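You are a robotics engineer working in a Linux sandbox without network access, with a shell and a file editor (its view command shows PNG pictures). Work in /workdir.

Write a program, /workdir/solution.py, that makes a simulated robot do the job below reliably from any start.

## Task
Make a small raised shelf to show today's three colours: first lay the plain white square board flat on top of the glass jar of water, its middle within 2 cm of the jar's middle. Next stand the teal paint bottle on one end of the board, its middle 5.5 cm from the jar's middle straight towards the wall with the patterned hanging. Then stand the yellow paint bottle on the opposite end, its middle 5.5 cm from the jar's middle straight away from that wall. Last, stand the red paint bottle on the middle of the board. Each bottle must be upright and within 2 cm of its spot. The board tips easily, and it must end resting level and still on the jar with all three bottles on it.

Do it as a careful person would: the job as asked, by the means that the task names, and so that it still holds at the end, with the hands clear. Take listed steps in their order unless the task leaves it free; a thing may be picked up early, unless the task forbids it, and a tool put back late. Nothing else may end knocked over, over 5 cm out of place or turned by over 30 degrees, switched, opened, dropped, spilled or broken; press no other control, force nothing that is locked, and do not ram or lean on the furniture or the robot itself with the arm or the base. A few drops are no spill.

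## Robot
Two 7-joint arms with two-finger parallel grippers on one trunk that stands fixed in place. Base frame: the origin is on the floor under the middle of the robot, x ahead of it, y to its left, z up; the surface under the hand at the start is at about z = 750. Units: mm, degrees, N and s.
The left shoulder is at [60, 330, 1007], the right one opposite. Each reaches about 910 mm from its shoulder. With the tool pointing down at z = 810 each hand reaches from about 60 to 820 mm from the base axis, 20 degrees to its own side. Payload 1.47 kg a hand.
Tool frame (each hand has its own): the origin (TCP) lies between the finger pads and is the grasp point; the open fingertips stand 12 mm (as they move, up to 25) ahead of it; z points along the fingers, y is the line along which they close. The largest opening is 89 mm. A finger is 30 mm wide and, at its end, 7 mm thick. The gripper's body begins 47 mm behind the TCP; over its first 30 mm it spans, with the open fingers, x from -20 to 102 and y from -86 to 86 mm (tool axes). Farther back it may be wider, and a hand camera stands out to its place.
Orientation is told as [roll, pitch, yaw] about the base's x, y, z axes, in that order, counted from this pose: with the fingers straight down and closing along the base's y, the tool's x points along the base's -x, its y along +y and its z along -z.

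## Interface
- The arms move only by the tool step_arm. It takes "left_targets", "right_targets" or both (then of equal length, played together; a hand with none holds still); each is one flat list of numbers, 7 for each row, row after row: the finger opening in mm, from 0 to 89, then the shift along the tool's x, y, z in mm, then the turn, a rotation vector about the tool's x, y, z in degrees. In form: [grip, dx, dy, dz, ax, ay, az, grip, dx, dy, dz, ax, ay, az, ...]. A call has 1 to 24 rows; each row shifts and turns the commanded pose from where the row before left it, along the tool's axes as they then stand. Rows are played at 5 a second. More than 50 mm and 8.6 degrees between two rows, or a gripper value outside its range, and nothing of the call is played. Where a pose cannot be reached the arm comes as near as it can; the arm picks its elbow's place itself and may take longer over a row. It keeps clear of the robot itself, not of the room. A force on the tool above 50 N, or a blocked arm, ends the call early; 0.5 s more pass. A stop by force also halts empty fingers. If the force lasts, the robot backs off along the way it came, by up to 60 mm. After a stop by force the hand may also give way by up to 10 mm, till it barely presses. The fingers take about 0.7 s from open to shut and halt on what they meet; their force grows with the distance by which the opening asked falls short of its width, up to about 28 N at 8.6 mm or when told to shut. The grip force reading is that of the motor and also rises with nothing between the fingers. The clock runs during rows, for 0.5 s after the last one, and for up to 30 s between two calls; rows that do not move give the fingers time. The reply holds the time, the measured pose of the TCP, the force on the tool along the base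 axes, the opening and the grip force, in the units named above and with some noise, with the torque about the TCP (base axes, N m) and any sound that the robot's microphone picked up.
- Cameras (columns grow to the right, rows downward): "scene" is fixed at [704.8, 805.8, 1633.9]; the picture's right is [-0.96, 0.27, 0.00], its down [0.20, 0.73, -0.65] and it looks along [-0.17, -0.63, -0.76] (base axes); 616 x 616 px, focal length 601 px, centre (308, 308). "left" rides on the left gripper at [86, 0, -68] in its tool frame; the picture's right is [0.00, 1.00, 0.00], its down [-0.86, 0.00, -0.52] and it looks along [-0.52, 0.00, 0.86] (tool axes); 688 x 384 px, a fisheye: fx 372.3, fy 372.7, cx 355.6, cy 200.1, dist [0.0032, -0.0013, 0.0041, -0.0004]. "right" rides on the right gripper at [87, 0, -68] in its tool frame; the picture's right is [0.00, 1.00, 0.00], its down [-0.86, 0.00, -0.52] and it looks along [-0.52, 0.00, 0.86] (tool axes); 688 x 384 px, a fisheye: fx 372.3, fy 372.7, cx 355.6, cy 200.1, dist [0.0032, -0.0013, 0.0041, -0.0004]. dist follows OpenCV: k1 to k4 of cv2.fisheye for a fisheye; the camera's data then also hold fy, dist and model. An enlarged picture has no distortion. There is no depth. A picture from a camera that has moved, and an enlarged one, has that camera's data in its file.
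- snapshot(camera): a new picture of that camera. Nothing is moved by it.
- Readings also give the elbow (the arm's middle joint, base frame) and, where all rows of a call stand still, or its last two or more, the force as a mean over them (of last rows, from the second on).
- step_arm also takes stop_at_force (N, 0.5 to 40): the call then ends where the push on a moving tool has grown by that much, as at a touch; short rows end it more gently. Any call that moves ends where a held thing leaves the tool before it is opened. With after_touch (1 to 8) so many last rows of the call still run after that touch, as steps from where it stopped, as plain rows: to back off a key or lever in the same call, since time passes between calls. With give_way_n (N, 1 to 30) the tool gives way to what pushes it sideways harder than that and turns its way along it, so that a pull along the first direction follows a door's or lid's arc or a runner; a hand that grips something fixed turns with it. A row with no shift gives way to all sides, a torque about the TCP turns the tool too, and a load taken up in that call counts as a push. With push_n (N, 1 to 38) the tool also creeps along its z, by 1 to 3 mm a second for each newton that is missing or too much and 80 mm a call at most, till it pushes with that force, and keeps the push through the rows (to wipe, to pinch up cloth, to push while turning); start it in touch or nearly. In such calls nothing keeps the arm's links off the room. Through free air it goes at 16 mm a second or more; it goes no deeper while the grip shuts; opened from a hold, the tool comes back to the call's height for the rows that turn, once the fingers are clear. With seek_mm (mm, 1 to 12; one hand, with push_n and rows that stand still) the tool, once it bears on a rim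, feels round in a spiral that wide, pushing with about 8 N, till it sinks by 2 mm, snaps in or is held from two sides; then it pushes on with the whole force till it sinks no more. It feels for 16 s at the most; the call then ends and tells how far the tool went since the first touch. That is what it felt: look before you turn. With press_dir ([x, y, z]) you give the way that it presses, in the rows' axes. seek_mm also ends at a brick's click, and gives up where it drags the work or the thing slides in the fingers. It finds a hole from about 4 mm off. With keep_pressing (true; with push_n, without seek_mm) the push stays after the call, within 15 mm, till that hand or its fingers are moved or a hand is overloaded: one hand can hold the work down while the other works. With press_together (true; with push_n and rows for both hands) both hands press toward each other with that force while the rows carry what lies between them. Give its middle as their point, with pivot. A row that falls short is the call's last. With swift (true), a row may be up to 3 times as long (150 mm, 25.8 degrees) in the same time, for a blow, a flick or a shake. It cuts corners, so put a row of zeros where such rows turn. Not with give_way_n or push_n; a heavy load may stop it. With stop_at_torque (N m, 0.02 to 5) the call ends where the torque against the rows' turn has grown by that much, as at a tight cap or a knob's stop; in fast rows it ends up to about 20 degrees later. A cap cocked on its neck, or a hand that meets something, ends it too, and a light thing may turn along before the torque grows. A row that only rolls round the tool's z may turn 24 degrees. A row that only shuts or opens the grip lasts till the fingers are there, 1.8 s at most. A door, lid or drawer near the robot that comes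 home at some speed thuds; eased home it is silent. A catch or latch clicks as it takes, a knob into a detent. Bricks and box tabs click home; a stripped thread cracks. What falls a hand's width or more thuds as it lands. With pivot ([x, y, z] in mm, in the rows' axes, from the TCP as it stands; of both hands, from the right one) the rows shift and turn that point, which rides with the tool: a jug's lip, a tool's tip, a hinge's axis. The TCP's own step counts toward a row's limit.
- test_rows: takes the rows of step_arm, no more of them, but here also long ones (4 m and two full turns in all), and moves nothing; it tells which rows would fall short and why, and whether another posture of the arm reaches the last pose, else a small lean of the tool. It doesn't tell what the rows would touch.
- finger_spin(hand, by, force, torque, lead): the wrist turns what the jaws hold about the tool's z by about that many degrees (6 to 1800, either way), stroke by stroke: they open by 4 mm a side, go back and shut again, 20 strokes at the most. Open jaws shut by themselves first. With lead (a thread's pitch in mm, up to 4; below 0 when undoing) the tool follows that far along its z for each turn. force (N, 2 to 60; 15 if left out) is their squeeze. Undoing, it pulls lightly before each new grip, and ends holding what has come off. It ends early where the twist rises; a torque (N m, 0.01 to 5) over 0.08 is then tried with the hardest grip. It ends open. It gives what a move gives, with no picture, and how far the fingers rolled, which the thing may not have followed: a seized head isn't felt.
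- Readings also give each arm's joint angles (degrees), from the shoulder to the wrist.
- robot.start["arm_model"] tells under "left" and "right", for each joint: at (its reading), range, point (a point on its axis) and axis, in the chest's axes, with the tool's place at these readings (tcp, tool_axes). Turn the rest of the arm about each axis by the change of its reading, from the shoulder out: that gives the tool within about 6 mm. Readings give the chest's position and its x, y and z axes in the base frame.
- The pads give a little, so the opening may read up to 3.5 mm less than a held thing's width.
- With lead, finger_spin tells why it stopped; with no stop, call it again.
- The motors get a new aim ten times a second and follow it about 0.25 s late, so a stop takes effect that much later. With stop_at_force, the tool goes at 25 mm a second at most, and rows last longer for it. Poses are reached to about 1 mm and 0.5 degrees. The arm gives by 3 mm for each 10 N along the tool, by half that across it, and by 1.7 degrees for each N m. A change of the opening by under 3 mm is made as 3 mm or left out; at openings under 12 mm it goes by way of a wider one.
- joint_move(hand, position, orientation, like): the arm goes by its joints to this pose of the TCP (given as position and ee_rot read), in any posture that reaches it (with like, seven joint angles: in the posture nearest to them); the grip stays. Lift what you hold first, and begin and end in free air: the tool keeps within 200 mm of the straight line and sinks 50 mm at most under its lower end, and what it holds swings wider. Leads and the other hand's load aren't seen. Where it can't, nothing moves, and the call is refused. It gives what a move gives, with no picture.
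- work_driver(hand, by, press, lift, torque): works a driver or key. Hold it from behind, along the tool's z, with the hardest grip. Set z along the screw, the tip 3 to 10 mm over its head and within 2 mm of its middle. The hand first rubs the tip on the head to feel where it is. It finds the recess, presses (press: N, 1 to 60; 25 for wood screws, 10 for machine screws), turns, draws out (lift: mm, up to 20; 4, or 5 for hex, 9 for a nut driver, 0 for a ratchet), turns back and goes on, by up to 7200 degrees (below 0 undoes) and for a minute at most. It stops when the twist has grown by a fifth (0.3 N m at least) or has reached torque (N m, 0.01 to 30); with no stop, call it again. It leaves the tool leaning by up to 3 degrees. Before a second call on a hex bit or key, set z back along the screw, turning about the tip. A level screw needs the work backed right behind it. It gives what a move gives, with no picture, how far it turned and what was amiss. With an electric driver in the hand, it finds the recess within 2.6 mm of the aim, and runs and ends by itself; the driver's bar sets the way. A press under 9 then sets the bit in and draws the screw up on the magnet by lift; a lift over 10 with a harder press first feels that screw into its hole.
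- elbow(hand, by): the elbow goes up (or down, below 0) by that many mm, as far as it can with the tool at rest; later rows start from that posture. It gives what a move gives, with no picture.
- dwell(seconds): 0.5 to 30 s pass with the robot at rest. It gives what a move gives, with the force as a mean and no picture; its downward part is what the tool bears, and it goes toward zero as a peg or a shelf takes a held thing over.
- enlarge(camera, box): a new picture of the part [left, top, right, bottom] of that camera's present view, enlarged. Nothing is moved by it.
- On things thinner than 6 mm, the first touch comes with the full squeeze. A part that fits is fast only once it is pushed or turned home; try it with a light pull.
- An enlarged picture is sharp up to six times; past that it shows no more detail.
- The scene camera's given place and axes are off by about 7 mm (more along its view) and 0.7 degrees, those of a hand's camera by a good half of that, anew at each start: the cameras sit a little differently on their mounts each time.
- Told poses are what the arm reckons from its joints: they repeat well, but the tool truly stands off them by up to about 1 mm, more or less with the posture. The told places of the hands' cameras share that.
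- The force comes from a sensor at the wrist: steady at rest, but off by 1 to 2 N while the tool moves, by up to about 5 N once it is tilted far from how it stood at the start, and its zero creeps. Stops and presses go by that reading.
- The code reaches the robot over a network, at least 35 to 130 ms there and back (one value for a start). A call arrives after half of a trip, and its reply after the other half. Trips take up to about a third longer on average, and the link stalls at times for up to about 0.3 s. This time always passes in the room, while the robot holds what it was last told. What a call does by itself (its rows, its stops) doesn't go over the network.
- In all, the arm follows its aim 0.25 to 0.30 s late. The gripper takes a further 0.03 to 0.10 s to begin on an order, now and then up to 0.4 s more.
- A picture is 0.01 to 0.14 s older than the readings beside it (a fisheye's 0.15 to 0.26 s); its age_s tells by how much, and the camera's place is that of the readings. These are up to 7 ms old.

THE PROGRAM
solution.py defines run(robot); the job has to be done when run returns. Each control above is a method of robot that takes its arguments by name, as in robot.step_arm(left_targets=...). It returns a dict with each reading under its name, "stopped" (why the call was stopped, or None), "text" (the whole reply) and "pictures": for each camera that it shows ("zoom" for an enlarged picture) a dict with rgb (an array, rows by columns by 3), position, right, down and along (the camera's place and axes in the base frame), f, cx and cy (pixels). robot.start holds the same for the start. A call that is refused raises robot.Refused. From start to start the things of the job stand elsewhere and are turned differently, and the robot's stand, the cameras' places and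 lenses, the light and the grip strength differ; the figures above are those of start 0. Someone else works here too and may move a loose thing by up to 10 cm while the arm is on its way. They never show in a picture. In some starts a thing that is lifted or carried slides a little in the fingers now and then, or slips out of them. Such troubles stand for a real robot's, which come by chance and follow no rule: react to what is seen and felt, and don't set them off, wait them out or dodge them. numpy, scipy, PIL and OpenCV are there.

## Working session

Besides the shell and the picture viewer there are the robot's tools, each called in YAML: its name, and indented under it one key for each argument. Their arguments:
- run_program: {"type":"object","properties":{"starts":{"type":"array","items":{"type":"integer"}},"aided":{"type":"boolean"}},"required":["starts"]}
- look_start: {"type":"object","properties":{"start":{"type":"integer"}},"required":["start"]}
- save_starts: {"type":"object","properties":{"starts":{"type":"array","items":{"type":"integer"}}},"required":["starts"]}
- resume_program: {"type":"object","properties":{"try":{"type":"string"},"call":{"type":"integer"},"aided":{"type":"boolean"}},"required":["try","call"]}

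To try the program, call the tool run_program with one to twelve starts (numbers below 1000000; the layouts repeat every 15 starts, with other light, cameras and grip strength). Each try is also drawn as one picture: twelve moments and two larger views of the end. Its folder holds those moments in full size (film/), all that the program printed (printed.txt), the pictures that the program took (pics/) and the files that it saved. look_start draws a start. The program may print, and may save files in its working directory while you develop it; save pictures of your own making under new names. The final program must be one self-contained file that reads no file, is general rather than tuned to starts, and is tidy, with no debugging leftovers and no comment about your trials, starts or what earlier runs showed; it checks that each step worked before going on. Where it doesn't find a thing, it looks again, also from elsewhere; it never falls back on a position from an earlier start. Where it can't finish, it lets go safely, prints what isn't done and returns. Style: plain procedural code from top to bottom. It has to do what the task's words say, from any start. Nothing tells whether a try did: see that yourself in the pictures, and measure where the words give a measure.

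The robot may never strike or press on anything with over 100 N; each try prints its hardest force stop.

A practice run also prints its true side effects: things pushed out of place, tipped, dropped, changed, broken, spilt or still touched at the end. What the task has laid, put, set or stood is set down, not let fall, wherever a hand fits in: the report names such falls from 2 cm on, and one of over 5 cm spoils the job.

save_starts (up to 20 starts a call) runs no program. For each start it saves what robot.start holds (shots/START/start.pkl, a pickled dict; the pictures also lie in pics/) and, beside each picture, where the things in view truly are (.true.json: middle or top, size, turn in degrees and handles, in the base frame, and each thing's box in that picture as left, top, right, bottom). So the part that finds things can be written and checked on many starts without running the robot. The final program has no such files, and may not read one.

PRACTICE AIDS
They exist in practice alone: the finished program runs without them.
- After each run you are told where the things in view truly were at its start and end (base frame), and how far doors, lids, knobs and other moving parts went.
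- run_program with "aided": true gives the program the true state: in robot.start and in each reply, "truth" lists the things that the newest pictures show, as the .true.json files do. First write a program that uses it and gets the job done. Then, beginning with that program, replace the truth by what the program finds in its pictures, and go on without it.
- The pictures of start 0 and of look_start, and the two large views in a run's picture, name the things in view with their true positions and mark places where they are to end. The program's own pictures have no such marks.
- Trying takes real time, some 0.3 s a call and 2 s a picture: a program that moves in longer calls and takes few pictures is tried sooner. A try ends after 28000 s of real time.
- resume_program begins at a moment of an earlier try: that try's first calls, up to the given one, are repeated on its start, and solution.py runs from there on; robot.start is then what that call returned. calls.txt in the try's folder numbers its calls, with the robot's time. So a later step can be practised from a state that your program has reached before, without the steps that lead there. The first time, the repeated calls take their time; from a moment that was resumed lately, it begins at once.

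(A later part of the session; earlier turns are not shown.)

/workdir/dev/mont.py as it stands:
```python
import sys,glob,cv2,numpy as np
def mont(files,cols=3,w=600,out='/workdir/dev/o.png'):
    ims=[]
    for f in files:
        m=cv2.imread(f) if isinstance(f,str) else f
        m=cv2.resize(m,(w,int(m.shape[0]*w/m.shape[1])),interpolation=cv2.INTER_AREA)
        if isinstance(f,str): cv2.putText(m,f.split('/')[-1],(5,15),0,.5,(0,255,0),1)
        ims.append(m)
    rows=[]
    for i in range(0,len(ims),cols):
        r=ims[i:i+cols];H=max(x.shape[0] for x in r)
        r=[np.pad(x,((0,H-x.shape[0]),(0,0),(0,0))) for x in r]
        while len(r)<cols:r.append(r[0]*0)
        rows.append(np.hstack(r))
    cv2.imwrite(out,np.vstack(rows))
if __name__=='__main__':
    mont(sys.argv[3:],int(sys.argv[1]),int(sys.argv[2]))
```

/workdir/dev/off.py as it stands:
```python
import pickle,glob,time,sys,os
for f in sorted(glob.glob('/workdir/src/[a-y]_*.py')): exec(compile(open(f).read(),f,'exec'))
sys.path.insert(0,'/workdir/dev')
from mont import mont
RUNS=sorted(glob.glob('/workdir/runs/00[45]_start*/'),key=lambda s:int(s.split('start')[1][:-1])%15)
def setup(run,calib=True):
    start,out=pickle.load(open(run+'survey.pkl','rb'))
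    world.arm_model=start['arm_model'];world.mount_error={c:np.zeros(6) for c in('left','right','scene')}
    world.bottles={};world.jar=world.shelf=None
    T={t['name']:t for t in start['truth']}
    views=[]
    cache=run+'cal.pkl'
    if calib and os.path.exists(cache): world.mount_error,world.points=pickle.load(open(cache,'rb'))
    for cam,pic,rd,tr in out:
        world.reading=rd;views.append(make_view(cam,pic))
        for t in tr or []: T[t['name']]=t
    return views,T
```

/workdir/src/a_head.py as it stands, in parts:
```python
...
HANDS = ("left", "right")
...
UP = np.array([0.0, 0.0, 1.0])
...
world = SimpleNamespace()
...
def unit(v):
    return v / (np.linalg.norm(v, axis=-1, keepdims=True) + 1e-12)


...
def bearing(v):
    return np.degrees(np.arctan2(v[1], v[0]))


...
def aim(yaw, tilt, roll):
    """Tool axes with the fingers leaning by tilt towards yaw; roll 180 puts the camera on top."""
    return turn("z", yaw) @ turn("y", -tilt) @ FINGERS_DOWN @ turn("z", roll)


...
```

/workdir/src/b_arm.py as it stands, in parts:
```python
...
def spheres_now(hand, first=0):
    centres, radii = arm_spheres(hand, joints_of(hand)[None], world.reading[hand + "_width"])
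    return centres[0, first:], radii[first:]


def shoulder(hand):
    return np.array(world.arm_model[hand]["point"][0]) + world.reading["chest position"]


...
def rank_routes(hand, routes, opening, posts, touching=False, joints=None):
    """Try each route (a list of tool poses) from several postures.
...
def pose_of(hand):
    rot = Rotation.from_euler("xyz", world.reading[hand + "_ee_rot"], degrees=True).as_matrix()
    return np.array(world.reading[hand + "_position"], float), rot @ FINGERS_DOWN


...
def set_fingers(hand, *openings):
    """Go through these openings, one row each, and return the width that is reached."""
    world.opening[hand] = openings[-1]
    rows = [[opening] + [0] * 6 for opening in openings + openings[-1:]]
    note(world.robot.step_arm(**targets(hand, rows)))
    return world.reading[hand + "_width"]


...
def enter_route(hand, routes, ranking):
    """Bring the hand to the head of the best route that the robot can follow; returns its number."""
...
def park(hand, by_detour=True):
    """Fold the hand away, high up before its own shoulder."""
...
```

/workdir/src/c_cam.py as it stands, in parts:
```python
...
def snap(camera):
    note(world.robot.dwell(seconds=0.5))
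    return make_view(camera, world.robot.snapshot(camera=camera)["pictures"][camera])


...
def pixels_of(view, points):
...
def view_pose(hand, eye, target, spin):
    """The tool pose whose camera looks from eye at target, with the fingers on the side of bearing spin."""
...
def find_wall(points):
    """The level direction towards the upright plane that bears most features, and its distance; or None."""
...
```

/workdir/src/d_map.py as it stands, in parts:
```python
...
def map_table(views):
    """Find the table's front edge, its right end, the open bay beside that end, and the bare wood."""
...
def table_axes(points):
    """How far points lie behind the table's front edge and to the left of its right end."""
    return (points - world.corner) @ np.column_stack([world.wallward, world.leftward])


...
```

View /workdir/start0/pics/000_scene.png

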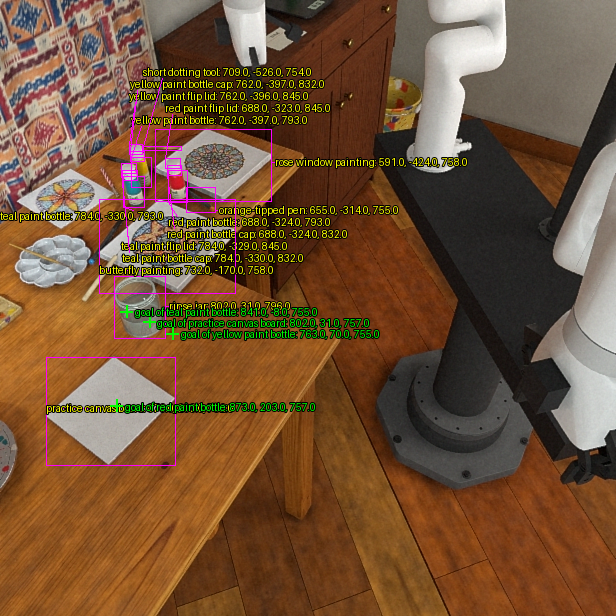

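View /workdir/dev/m0.png

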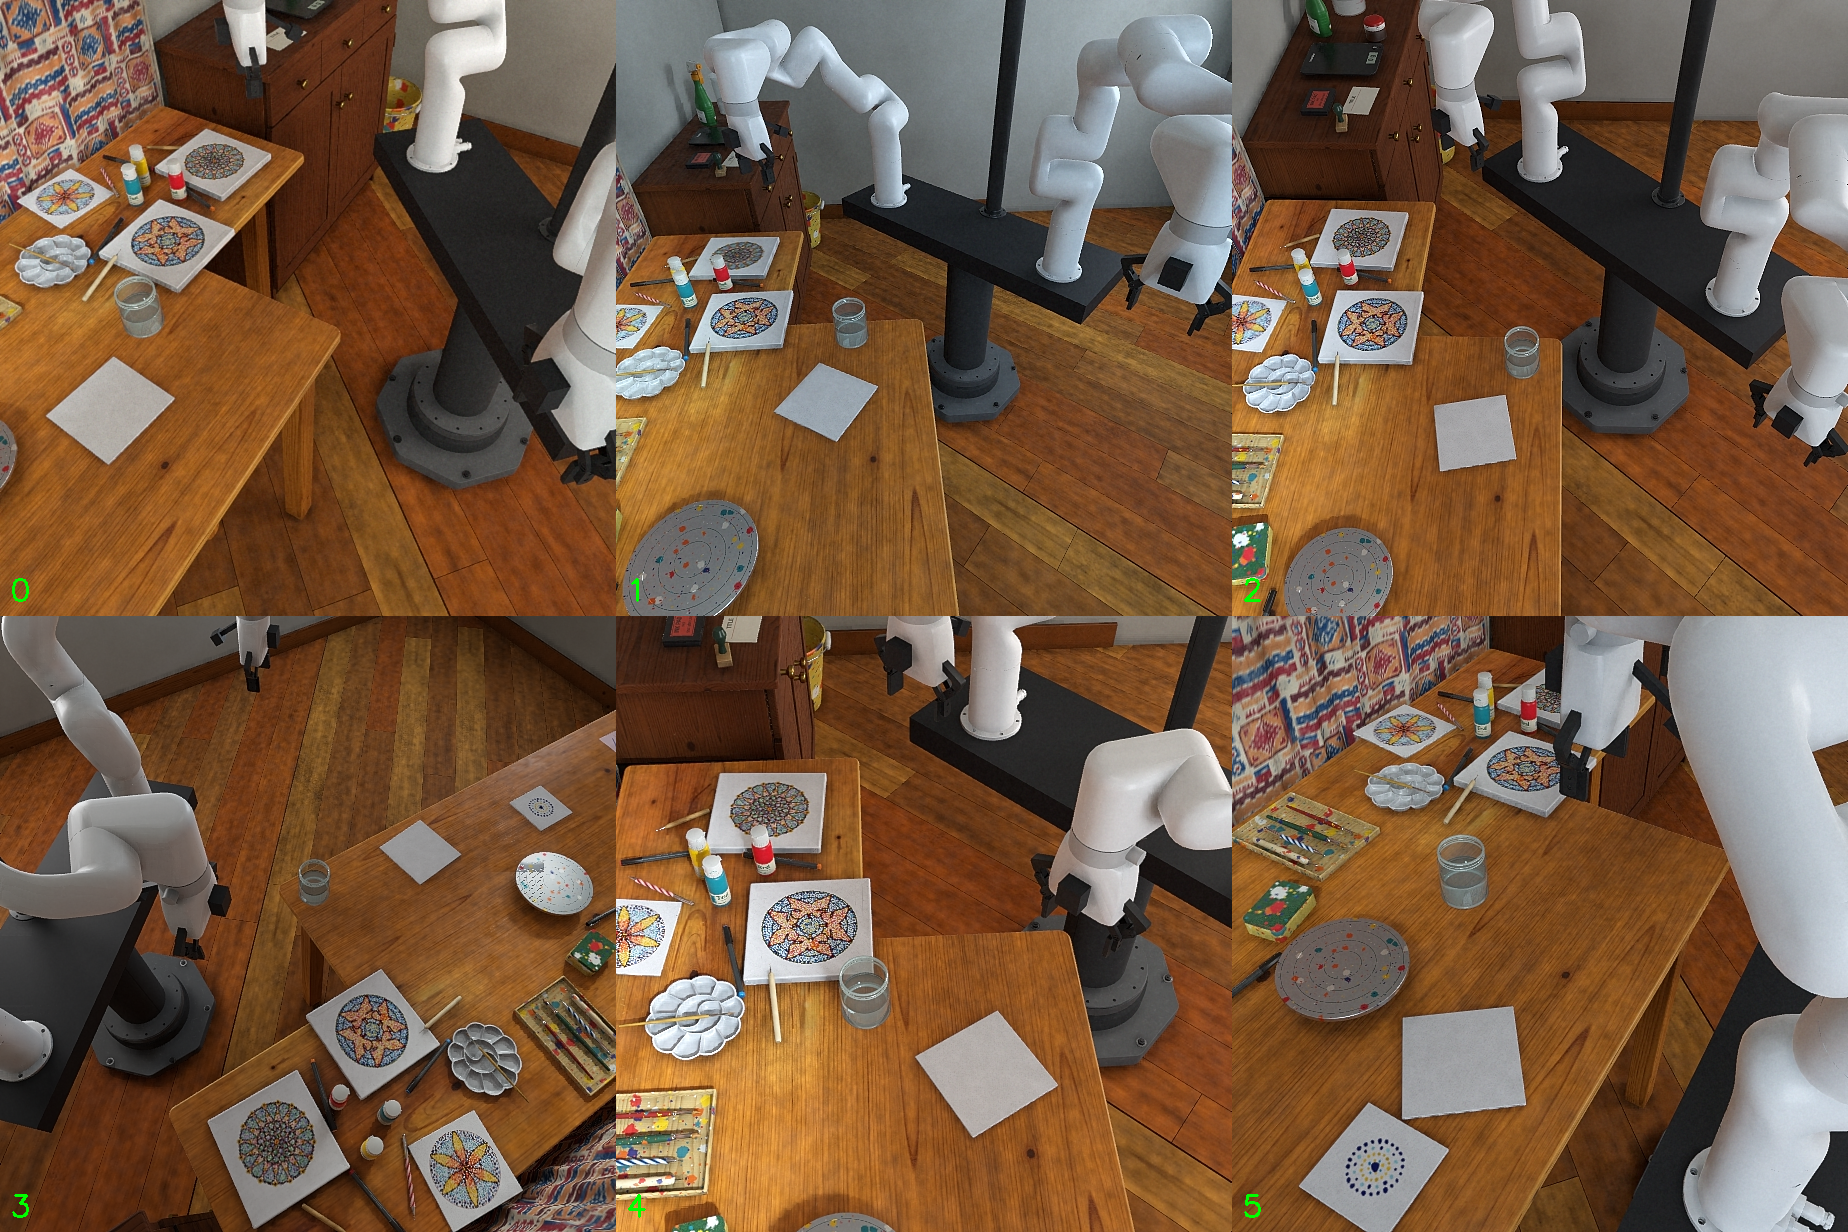

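```bash
cd /workdir && cat > dev/t6.py <<'E'
exec(open('/workdir/dev/off.py').read())
np.set_printoptions(precision=0,suppress=True,linewidth=200)
import builtins
def print(*a): pass
ims=[]
for run in RUNS:
    views,T=setup(run)
    world.wallward,world.wall_distance=find_wall(world.points)
    map_table(views)
    g=lambda n:np.array(T[n]['centre'],float)
    b,j=g('practice canvas board'),g('rinse jar')
    builtins.print(run[-8:],int(run.split('start')[1][:-1])%15,round(bearing(world.wallward)),'corner',world.corner[:2],'bay',world.bay_depth,'B',b[:2],table_axes(b),round((T['practice canvas board']['yaw']-bearing(world.wallward))%90),'J',j[:2],table_axes(j),'teal',g('teal paint bottle')[:2],'sh',table_axes(shoulder('left')),table_axes(shoulder('right')))
    im=np.zeros(world.clutter.shape+(3,),np.uint8);im[world.on_table]=(60,120,180);im[world.clutter]=(200,200,200)
    px=lambda p:tuple(((table_axes(p)+1100)/4)[::-1].astype(int).tolist())
    cv2.circle(im,px(j),9,(255,0,0),-1)
    for c,col in zip(PAINTS,[(200,200,0),(0,255,255),(0,0,255)]): cv2.circle(im,px(g(c+' paint bottle')),4,col,-1)
    for h in HANDS: cv2.circle(im,px(shoulder(h)),16,(0,255,0),1)
    pl=np.array([px(np.array([x,y,750.])) for x,y in((-125,-460),(165,-460),(165,460),(-125,460))]);cv2.polylines(im,[pl],True,(0,255,0))
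    ims.append(im[120:480,120:520][::-1,::-1].copy())
mont(ims,5,400)
E
OMP_NUM_THREADS=1 python3 dev/t6.py
```

```text
_start0/ 0 -45 corner [439. 142.] bay 312 B [873. 203.] [265. 349.] 84 J [802.  31.] [336. 177.] teal [ 784. -330.] sh [-401. -133.] [  64. -602.]
start16/ 1 -44 corner [475. 179.] bay 310 B [798. 200.] [216. 242.] 57 J [638. 103.] [170.  60.] teal [ 819. -294.] sh [-402. -182.] [  60. -654.]
start17/ 2 -45 corner [442. 144.] bay 316 B [740. 192.] [176. 246.] 12 J [557. 139.] [85. 79.] teal [ 784. -330.] sh [-401. -139.] [  67. -605.]
start18/ 3 -45 corner [478. 181.] bay 304 B [817. 366.] [109. 370.] 6 J [575. 180.] [70. 68.] teal [ 819. -294.] sh [-401. -190.] [  66. -657.]
start19/ 4 -45 corner [405. 108.] bay 314 B [706. 172.] [167. 258.] 29 J [744. -32.] [338. 142.] teal [ 749. -365.] sh [-400.  -89.] [  68. -554.]
start20/ 5 0 corner [ 260. -231.] bay 312 B [428. 342.] [168. 574.] 38 J [600.  83.] [340. 315.] teal [ 837. -329.] sh [-200.  561.] [-200.  -99.]
start21/ 6 -45 corner [442.  72.] bay 324 B [716. 267.] [ 57. 331.] 89 J [709.   7.] [235. 142.] teal [ 784. -400.] sh [-453.  -87.] [  13. -555.]
start22/ 7 -45 corner [441. 146.] bay 312 B [882. 342.] [172. 451.] 21 J [527. 165.] [48. 75.] teal [ 784. -330.] sh [-399. -140.] [  69. -605.]
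start23/ 8 0 corner [ 258. -236.] bay 320 B [323. 304.] [ 65. 540.] 5 J [521. -10.] [263. 226.] teal [ 837. -329.] sh [-198.  566.] [-198.  -94.]
start24/ 9 0 corner [ 258. -234.] bay 322 B [449. 244.] [192. 478.] 57 J [ 312. -159.] [54. 75.] teal [ 837. -329.] sh [-197.  564.] [-198.  -96.]
start25/ 10 0 corner [ 256. -137.] bay 330 B [317. 215.] [ 59. 352.] 2 J [599. 120.] [342. 258.] teal [ 837. -229.] sh [-198.  466.] [-196. -194.]
start26/ 11 -45 corner [478. 110.] bay 314 B [931. 282.] [199. 442.] 1 J [670.   3.] [212.  60.] teal [ 819. -365.] sh [-451. -140.] [  16. -607.]
start27/ 12 -45 corner [475. 107.] bay 324 B [914. 308.] [169. 452.] 88 J [692. 195.] [ 92. 216.] teal [ 819. -365.] sh [-451. -135.] [  15. -602.]
start14/ 14 0 corner [ 209. -286.] bay 286 B [367. 276.] [160. 561.] 76 J [414. 110.] [206. 395.] teal [ 787. -379.] sh [-147.  616.] [-149.  -44.]
```

View /workdir/dev/o.png

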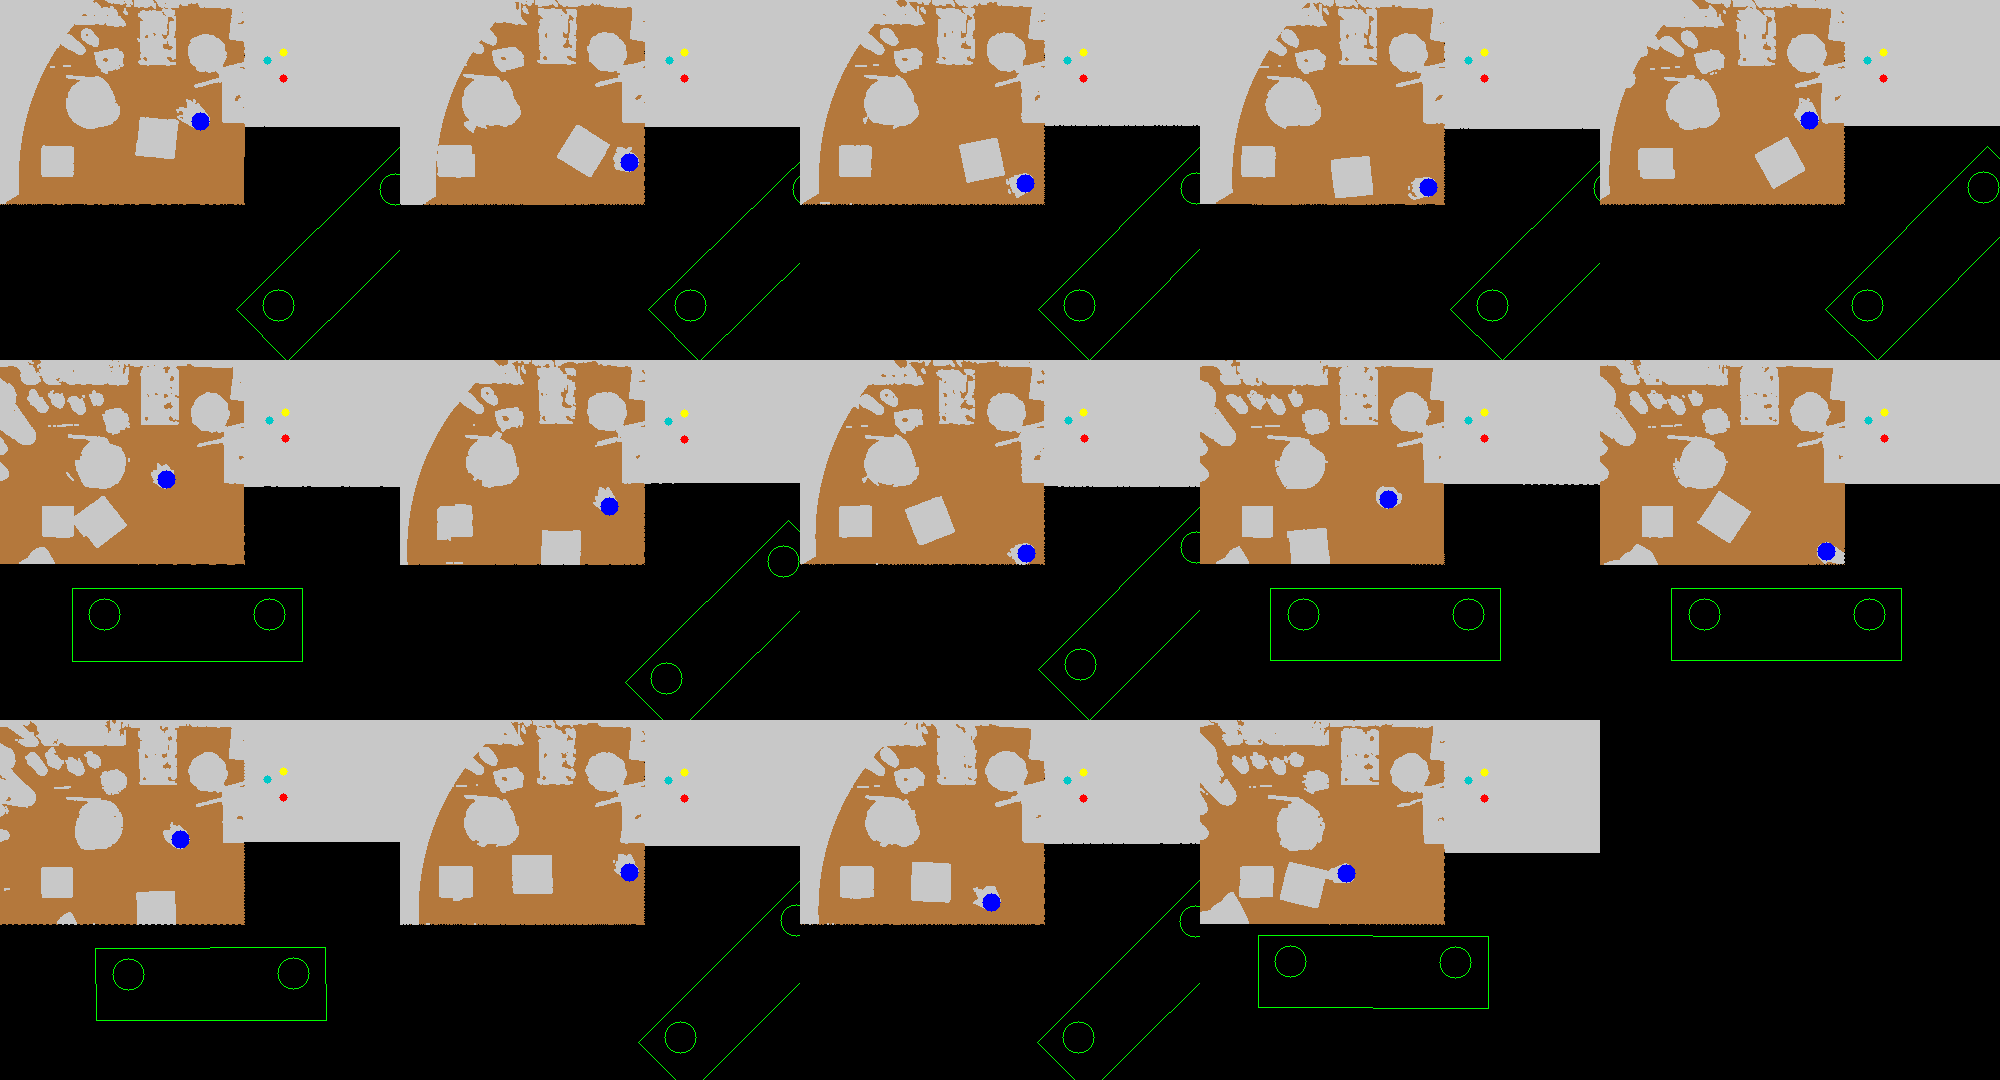

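```bash
cd /workdir && ls runs/003_start1/pics | head -50; cat runs/003_start1/pics/*zoom*.json | head -c 1500; echo; cat runs/003_start1/pics/000_scene.json | head -c 800; echo; cat runs/003_start1/calls.txt | cut -c1-150; tail -c 1500 runs/003_start1/printed.txt
```

```text
000_left.json
000_left.png
000_right.json
000_right.png
000_scene.json
000_scene.png
002_left.json
002_left.png
006_zoom.json
006_zoom.png
007_left.json
007_left.png
013_scene.json
013_scene.png
014_left.json
014_left.png
018_left.json
018_left.png
020_left.json
020_left.png
021_zoom.json
021_zoom.png
028_left.json
028_left.png
029_zoom.json
029_zoom.png
031_left.json
031_left.png
034_zoom.json
034_zoom.png
035_left.json
035_left.png
038_scene.json
038_scene.png
{"position": [1154.9, 741.7, 1505.4], "right": [-0.6473, 0.7623, 0.0], "down": [0.4811, 0.4085, -0.7757], "along": [-0.5913, -0.5021, -0.6311], "f": 2416.0, "cx": 775.1, "cy": -25.7, "age_s": 0.084}{"position": [1154.9, 741.7, 1505.4], "right": [-0.6473, 0.7623, 0.0], "down": [0.4811, 0.4085, -0.7757], "along": [-0.5913, -0.5021, -0.6311], "f": 2070.9, "cx": 39.6, "cy": -61.6, "age_s": 0.074}{"position": [1154.9, 741.7, 1505.4], "right": [-0.6473, 0.7623, 0.0], "down": [0.4811, 0.4085, -0.7757], "along": [-0.5913, -0.5021, -0.6311], "f": 2070.9, "cx": 13.2, "cy": 140.8, "age_s": 0.107}{"position": [1154.9, 741.7, 1505.4], "right": [-0.6473, 0.7623, 0.0], "down": [0.4811, 0.4085, -0.7757], "along": [-0.5913, -0.5021, -0.6311], "f": 2070.9, "cx": 462.0, "cy": 312.4, "age_s": 0.117}
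{"position": [1154.9, 741.7, 1505.4], "right": [-0.6473, 0.7623, 0.0], "down": [0.4811, 0.4085, -0.7757], "along": [-0.5913, -0.5021, -0.6311], "f": 470.7, "cx": 308.0, "cy": 308.0, "age_s": 0.07}
1 3.7 s step_arm
2 3.9 s snapshot
3 5.3 s step_arm
4 7.4 s step_arm
5 7.5 s enlarge
6 7.6 s snapshot
7 8.5 s step_arm
8 10.5 s step_arm
9 12.6 s step_arm
10 13.8 s step_arm
11 14.0 s snapshot
12 14.1 s snapshot
13 18.4 s joint_move
14 20.6 s step_arm
15 20.7 s snapshot
16 23.4 s step_arm
17 23.5 s snapshot
18 23.6 s enlarge
19 26.2 s dwell
20 27.9 s step_arm
21 29.9 s step_arm
22 32.5 s dwell
23 32.7 s snapshot
24 32.8 s enlarge
25 35.9 s step_arm
26 36.0 s snapshot
27 40.3 s step_arm
28 40.4 s enlarge
29 40.5 s snapshot
30 42.0 s step_arm
31 43.7 s step_arm
32 43.8 s snapshot
t_ee_rot: [0.0, 0.0, 0.0]
right_wrist_force: [0.1, 0.1, -0.1]
right_mean force: [0.09, 0.16, -0.11]
right_wrist_torque: [-0.02, 0.02, 0.0]
right_width: 88.8
right_grip_force: 0.0
right_joint angles: [113.7, -50.1, -79.6, 100.8, -49.1, 91.0, -141.4]
right_elbow: [195.0, -510.2, 1201.9]
chest position: [0.1, 0.0, 1007.1]
chest axes: [[1.0, 0.0, 0.0], [0.0, 1.0, 0.0], [0.0, 0.0, 1.0]]
{'name': 'practice canvas board', 'centre': [667.0, 331.0, 881.0], 'size': [150.0, 150.0, 4.0], 'yaw': -167.0, 'tilt': 0, 'foot_top_z': [879.0, 884.0]}
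left move [585. 156. 874.] err [ 0.1 -0.4  1. ] 0.1 F [0.2, -1.0, 0.2] w 4.0 25.6 q [-77 114  75 144  -3 -25 -26] None [] 35.9
left move [585. 156. 839.] err [ 0.3 -0.6  5.3] 0.1 F [0.1, -0.9, 1.2] w 4.0 26.1 q [-78 117  71 142  -6 -22 -28] stopped in row 19 (left hand): the force on the tool changed by as much as was asked; the commanded pose now lies on the row's line, as far along as the tool got [] 40.3
{'name': 'practice canvas board', 'centre': [639.0, 101.0, 844.0], 'size': [150.0, 150.0, 4.0], 'yaw': -168.0, 'tilt': 0, 'foot_top_z': [842.0, 846.0]}
left move [585. 155. 844.] err [0. 0. 0.] 0.0 F [0.1, -1.0, 0.9] w 24.8 0.1 q [-78 117  71 142  -6 -22 -28] None [] 42.0
left move [536. 205. 844.] err [-0.5 -0.2  0.1] 0.4 F [0.1, -1.0, 0.6] w 24.8 0.0 q [-95 111  64 152  -6 -17 -28] None [] 43.7
{'name': 'practice canvas board', 'centre': [639.0, 101.0, 844.0], 'size': [150.0, 150.0, 4.0], 'yaw': -168.0, 'tilt': 0, 'foot_top_z': [842.0, 846.0]}
```

```bash
cd /workdir && cat > dev/e4.py <<'E'


import pickle,time
LOG=open("log.txt","w")
def print(*a): LOG.write(" ".join(map(str,a))+"\n");LOG.flush()
def run(robot):
    world.robot=robot;world.reading=dict(robot.start);world.arm_model=robot.start['arm_model']
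    world.opening={h:89 for h in HANDS};world.bottles={};world.jar=world.shelf=world.to_table=None
    world.mount={};world.mount_error={c:np.zeros(6) for c in('left','right','scene')}
    for h in HANDS:
        p,R=pose_of(h);c=robot.start['pictures'][h]
        world.mount[h]=R.T@(c['position']-p),R.T@np.column_stack([c['right'],c['down'],c['along']])
    for h in HANDS: park(h)
    routes=[[view_pose('left',np.array([450,170,1100.]),np.array([450,-150,1080.]),s)] for s in (-90,)]
    print(enter_route('left',routes,rank_routes('left',routes,89,[])))
    k=0
    for roll in (180,90,270):
        routes=[[(np.array([450,-150,1000.]),aim(0,0,roll))]]
        print(enter_route('right',routes,rank_routes('right',routes,89,[])))
        for op in (89,50,29) if roll!=270 else (50,):
            set_fingers('right',op,op,op)
            v=snap('left');im=cv2.resize(v.rgb.astype(np.uint8)[...,::-1],None,fx=2,fy=2,interpolation=cv2.INTER_CUBIC)
            for c,r in zip(*spheres_now('right')):
                p=pixels_of(v,c[None])[0];q=pixels_of(v,(c+r*unit(np.cross(c-v.eye,UP)))[None])[0]
                cv2.circle(im,tuple((p*2+.5).astype(int).tolist()),int(2*np.linalg.norm(p-q)),(0,255,0),1)
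            cv2.imwrite(f'g{k}.png',im);k+=1
E
cat src/a_head.py src/b_arm.py src/c_cam.py src/d_map.py dev/e4.py > solution.py
```

```text
(no output)
```

run_program:
  starts: [1]
  aided: true

```text
start 1: the program ran to its end; ended at 38 s after 27 calls; force stops 0; side effects: none; picture: runs/006_start1/film.png
truly, at the start (base frame, mm): practice canvas board middle [798.0, 200.0, 752.0], turned -167.0 degrees; rinse jar middle [638.0, 103.0, 796.0], turned -135.0 degrees; teal paint bottle middle [819.0, -294.0, 793.0], turned 143.0 degrees; yellow paint bottle middle [798.0, -361.0, 793.0], turned -178.0 degrees; red paint bottle middle [723.0, -288.0, 793.0], turned 111.0 degrees; red paint flip lid middle [724.0, -288.0, 845.0], turned to -0.0 degrees (shut 0.0, open 150.0); red paint bottle cap middle [723.0, -288.0, 832.0], turned 111.0 degrees; rose window painting middle [627.0, -388.0, 758.0], turned -138.0 degrees; orange-tipped pen middle [690.0, -278.0, 755.0], turned 119.0 degrees; yellow paint flip lid middle [797.0, -361.0, 845.0], turned to -0.0 degrees (shut 0.0, open 150.0); orange-tipped pen cap middle [719.0, -326.0, 755.0], turned 119.0 degrees; yellow paint bottle cap middle [798.0, -361.0, 832.0], turned -178.0 degrees; teal paint flip lid middle [819.0, -294.0, 845.0], turned to -0.0 degrees (shut 0.0, open 150.0); teal paint bottle cap middle [819.0, -294.0, 832.0], turned 143.0 degrees; butterfly painting middle [767.0, -134.0, 758.0], turned -135.0 degrees; short dotting tool middle [744.0, -490.0, 754.0], turned -17.0 degrees
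truly, at the end (base frame, mm): practice canvas board middle [798.0, 200.0, 752.0], turned -167.0 degrees; rinse jar middle [638.0, 103.0, 796.0], turned -135.0 degrees; teal paint bottle middle [819.0, -294.0, 793.0], turned 143.0 degrees; yellow paint bottle middle [798.0, -361.0, 793.0], turned -178.0 degrees; red paint bottle middle [723.0, -288.0, 793.0], turned 111.0 degrees; red paint flip lid middle [724.0, -288.0, 845.0], turned to -0.0 degrees (shut 0.0, open 150.0); red paint bottle cap middle [723.0, -288.0, 832.0], turned 111.0 degrees; orange-tipped pen middle [690.0, -278.0, 755.0], turned 119.0 degrees; rose window painting middle [627.0, -388.0, 758.0], turned -138.0 degrees; butterfly painting middle [767.0, -134.0, 758.0], turned -135.0 degrees; orange-tipped pen cap middle [719.0, -326.0, 755.0], turned 119.0 degrees; teal paint flip lid middle [819.0, -294.0, 845.0], turned to -0.0 degrees (shut 0.0, open 150.0); teal paint bottle cap middle [819.0, -294.0, 832.0], turned 143.0 degrees; yellow paint flip lid middle [797.0, -361.0, 845.0], turned to -0.0 degrees (shut 0.0, open 150.0); yellow paint bottle cap middle [798.0, -361.0, 832.0], turned -178.0 degrees
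truly, parts that move: red paint flip lid turns from 0 (shut) to 150 (open) degrees: -0 at the start, -0 to -0 on the way, -0 at the end; yellow paint flip lid turns from 0 (shut) to 150 (open) degrees: -0 at the start, -0 to -0 on the way, -0 at the end; teal paint flip lid turns from 0 (shut) to 150 (open) degrees: -0 at the start, -0 to -0 on the way, -0 at the end; ink pad lid turns from 0 (shut) to 175 (open) degrees: -0 at the start, -0 to -0 on the way, -0 at the end
```

```bash
cd /workdir && cat runs/006_start1/log.txt; python3 - <<'E'
import sys;sys.path.insert(0,'dev')
from mont import mont
import cv2
mont([cv2.imread(f'runs/006_start1/g{k}.png')[:768,350:1100] for k in (0,1,2,3,4,6)],3,660)
E
```

```text
enter left 0 1.11 [  2. -16.   9. 122.  60.  73.  81.] tries 0 1
0
enter right 0 1.29 [ 58. -10. -31. 121.  -6.  68.  30.] tries 0 1
0
enter right 0 1.01 [ 64. -11. -36. 121.  -7.  68. -59.] tries 0 1
0
enter right 0 1.29 [ 45.  -9. -19. 121.  -3.  68. 117.] tries 0 1
0
```

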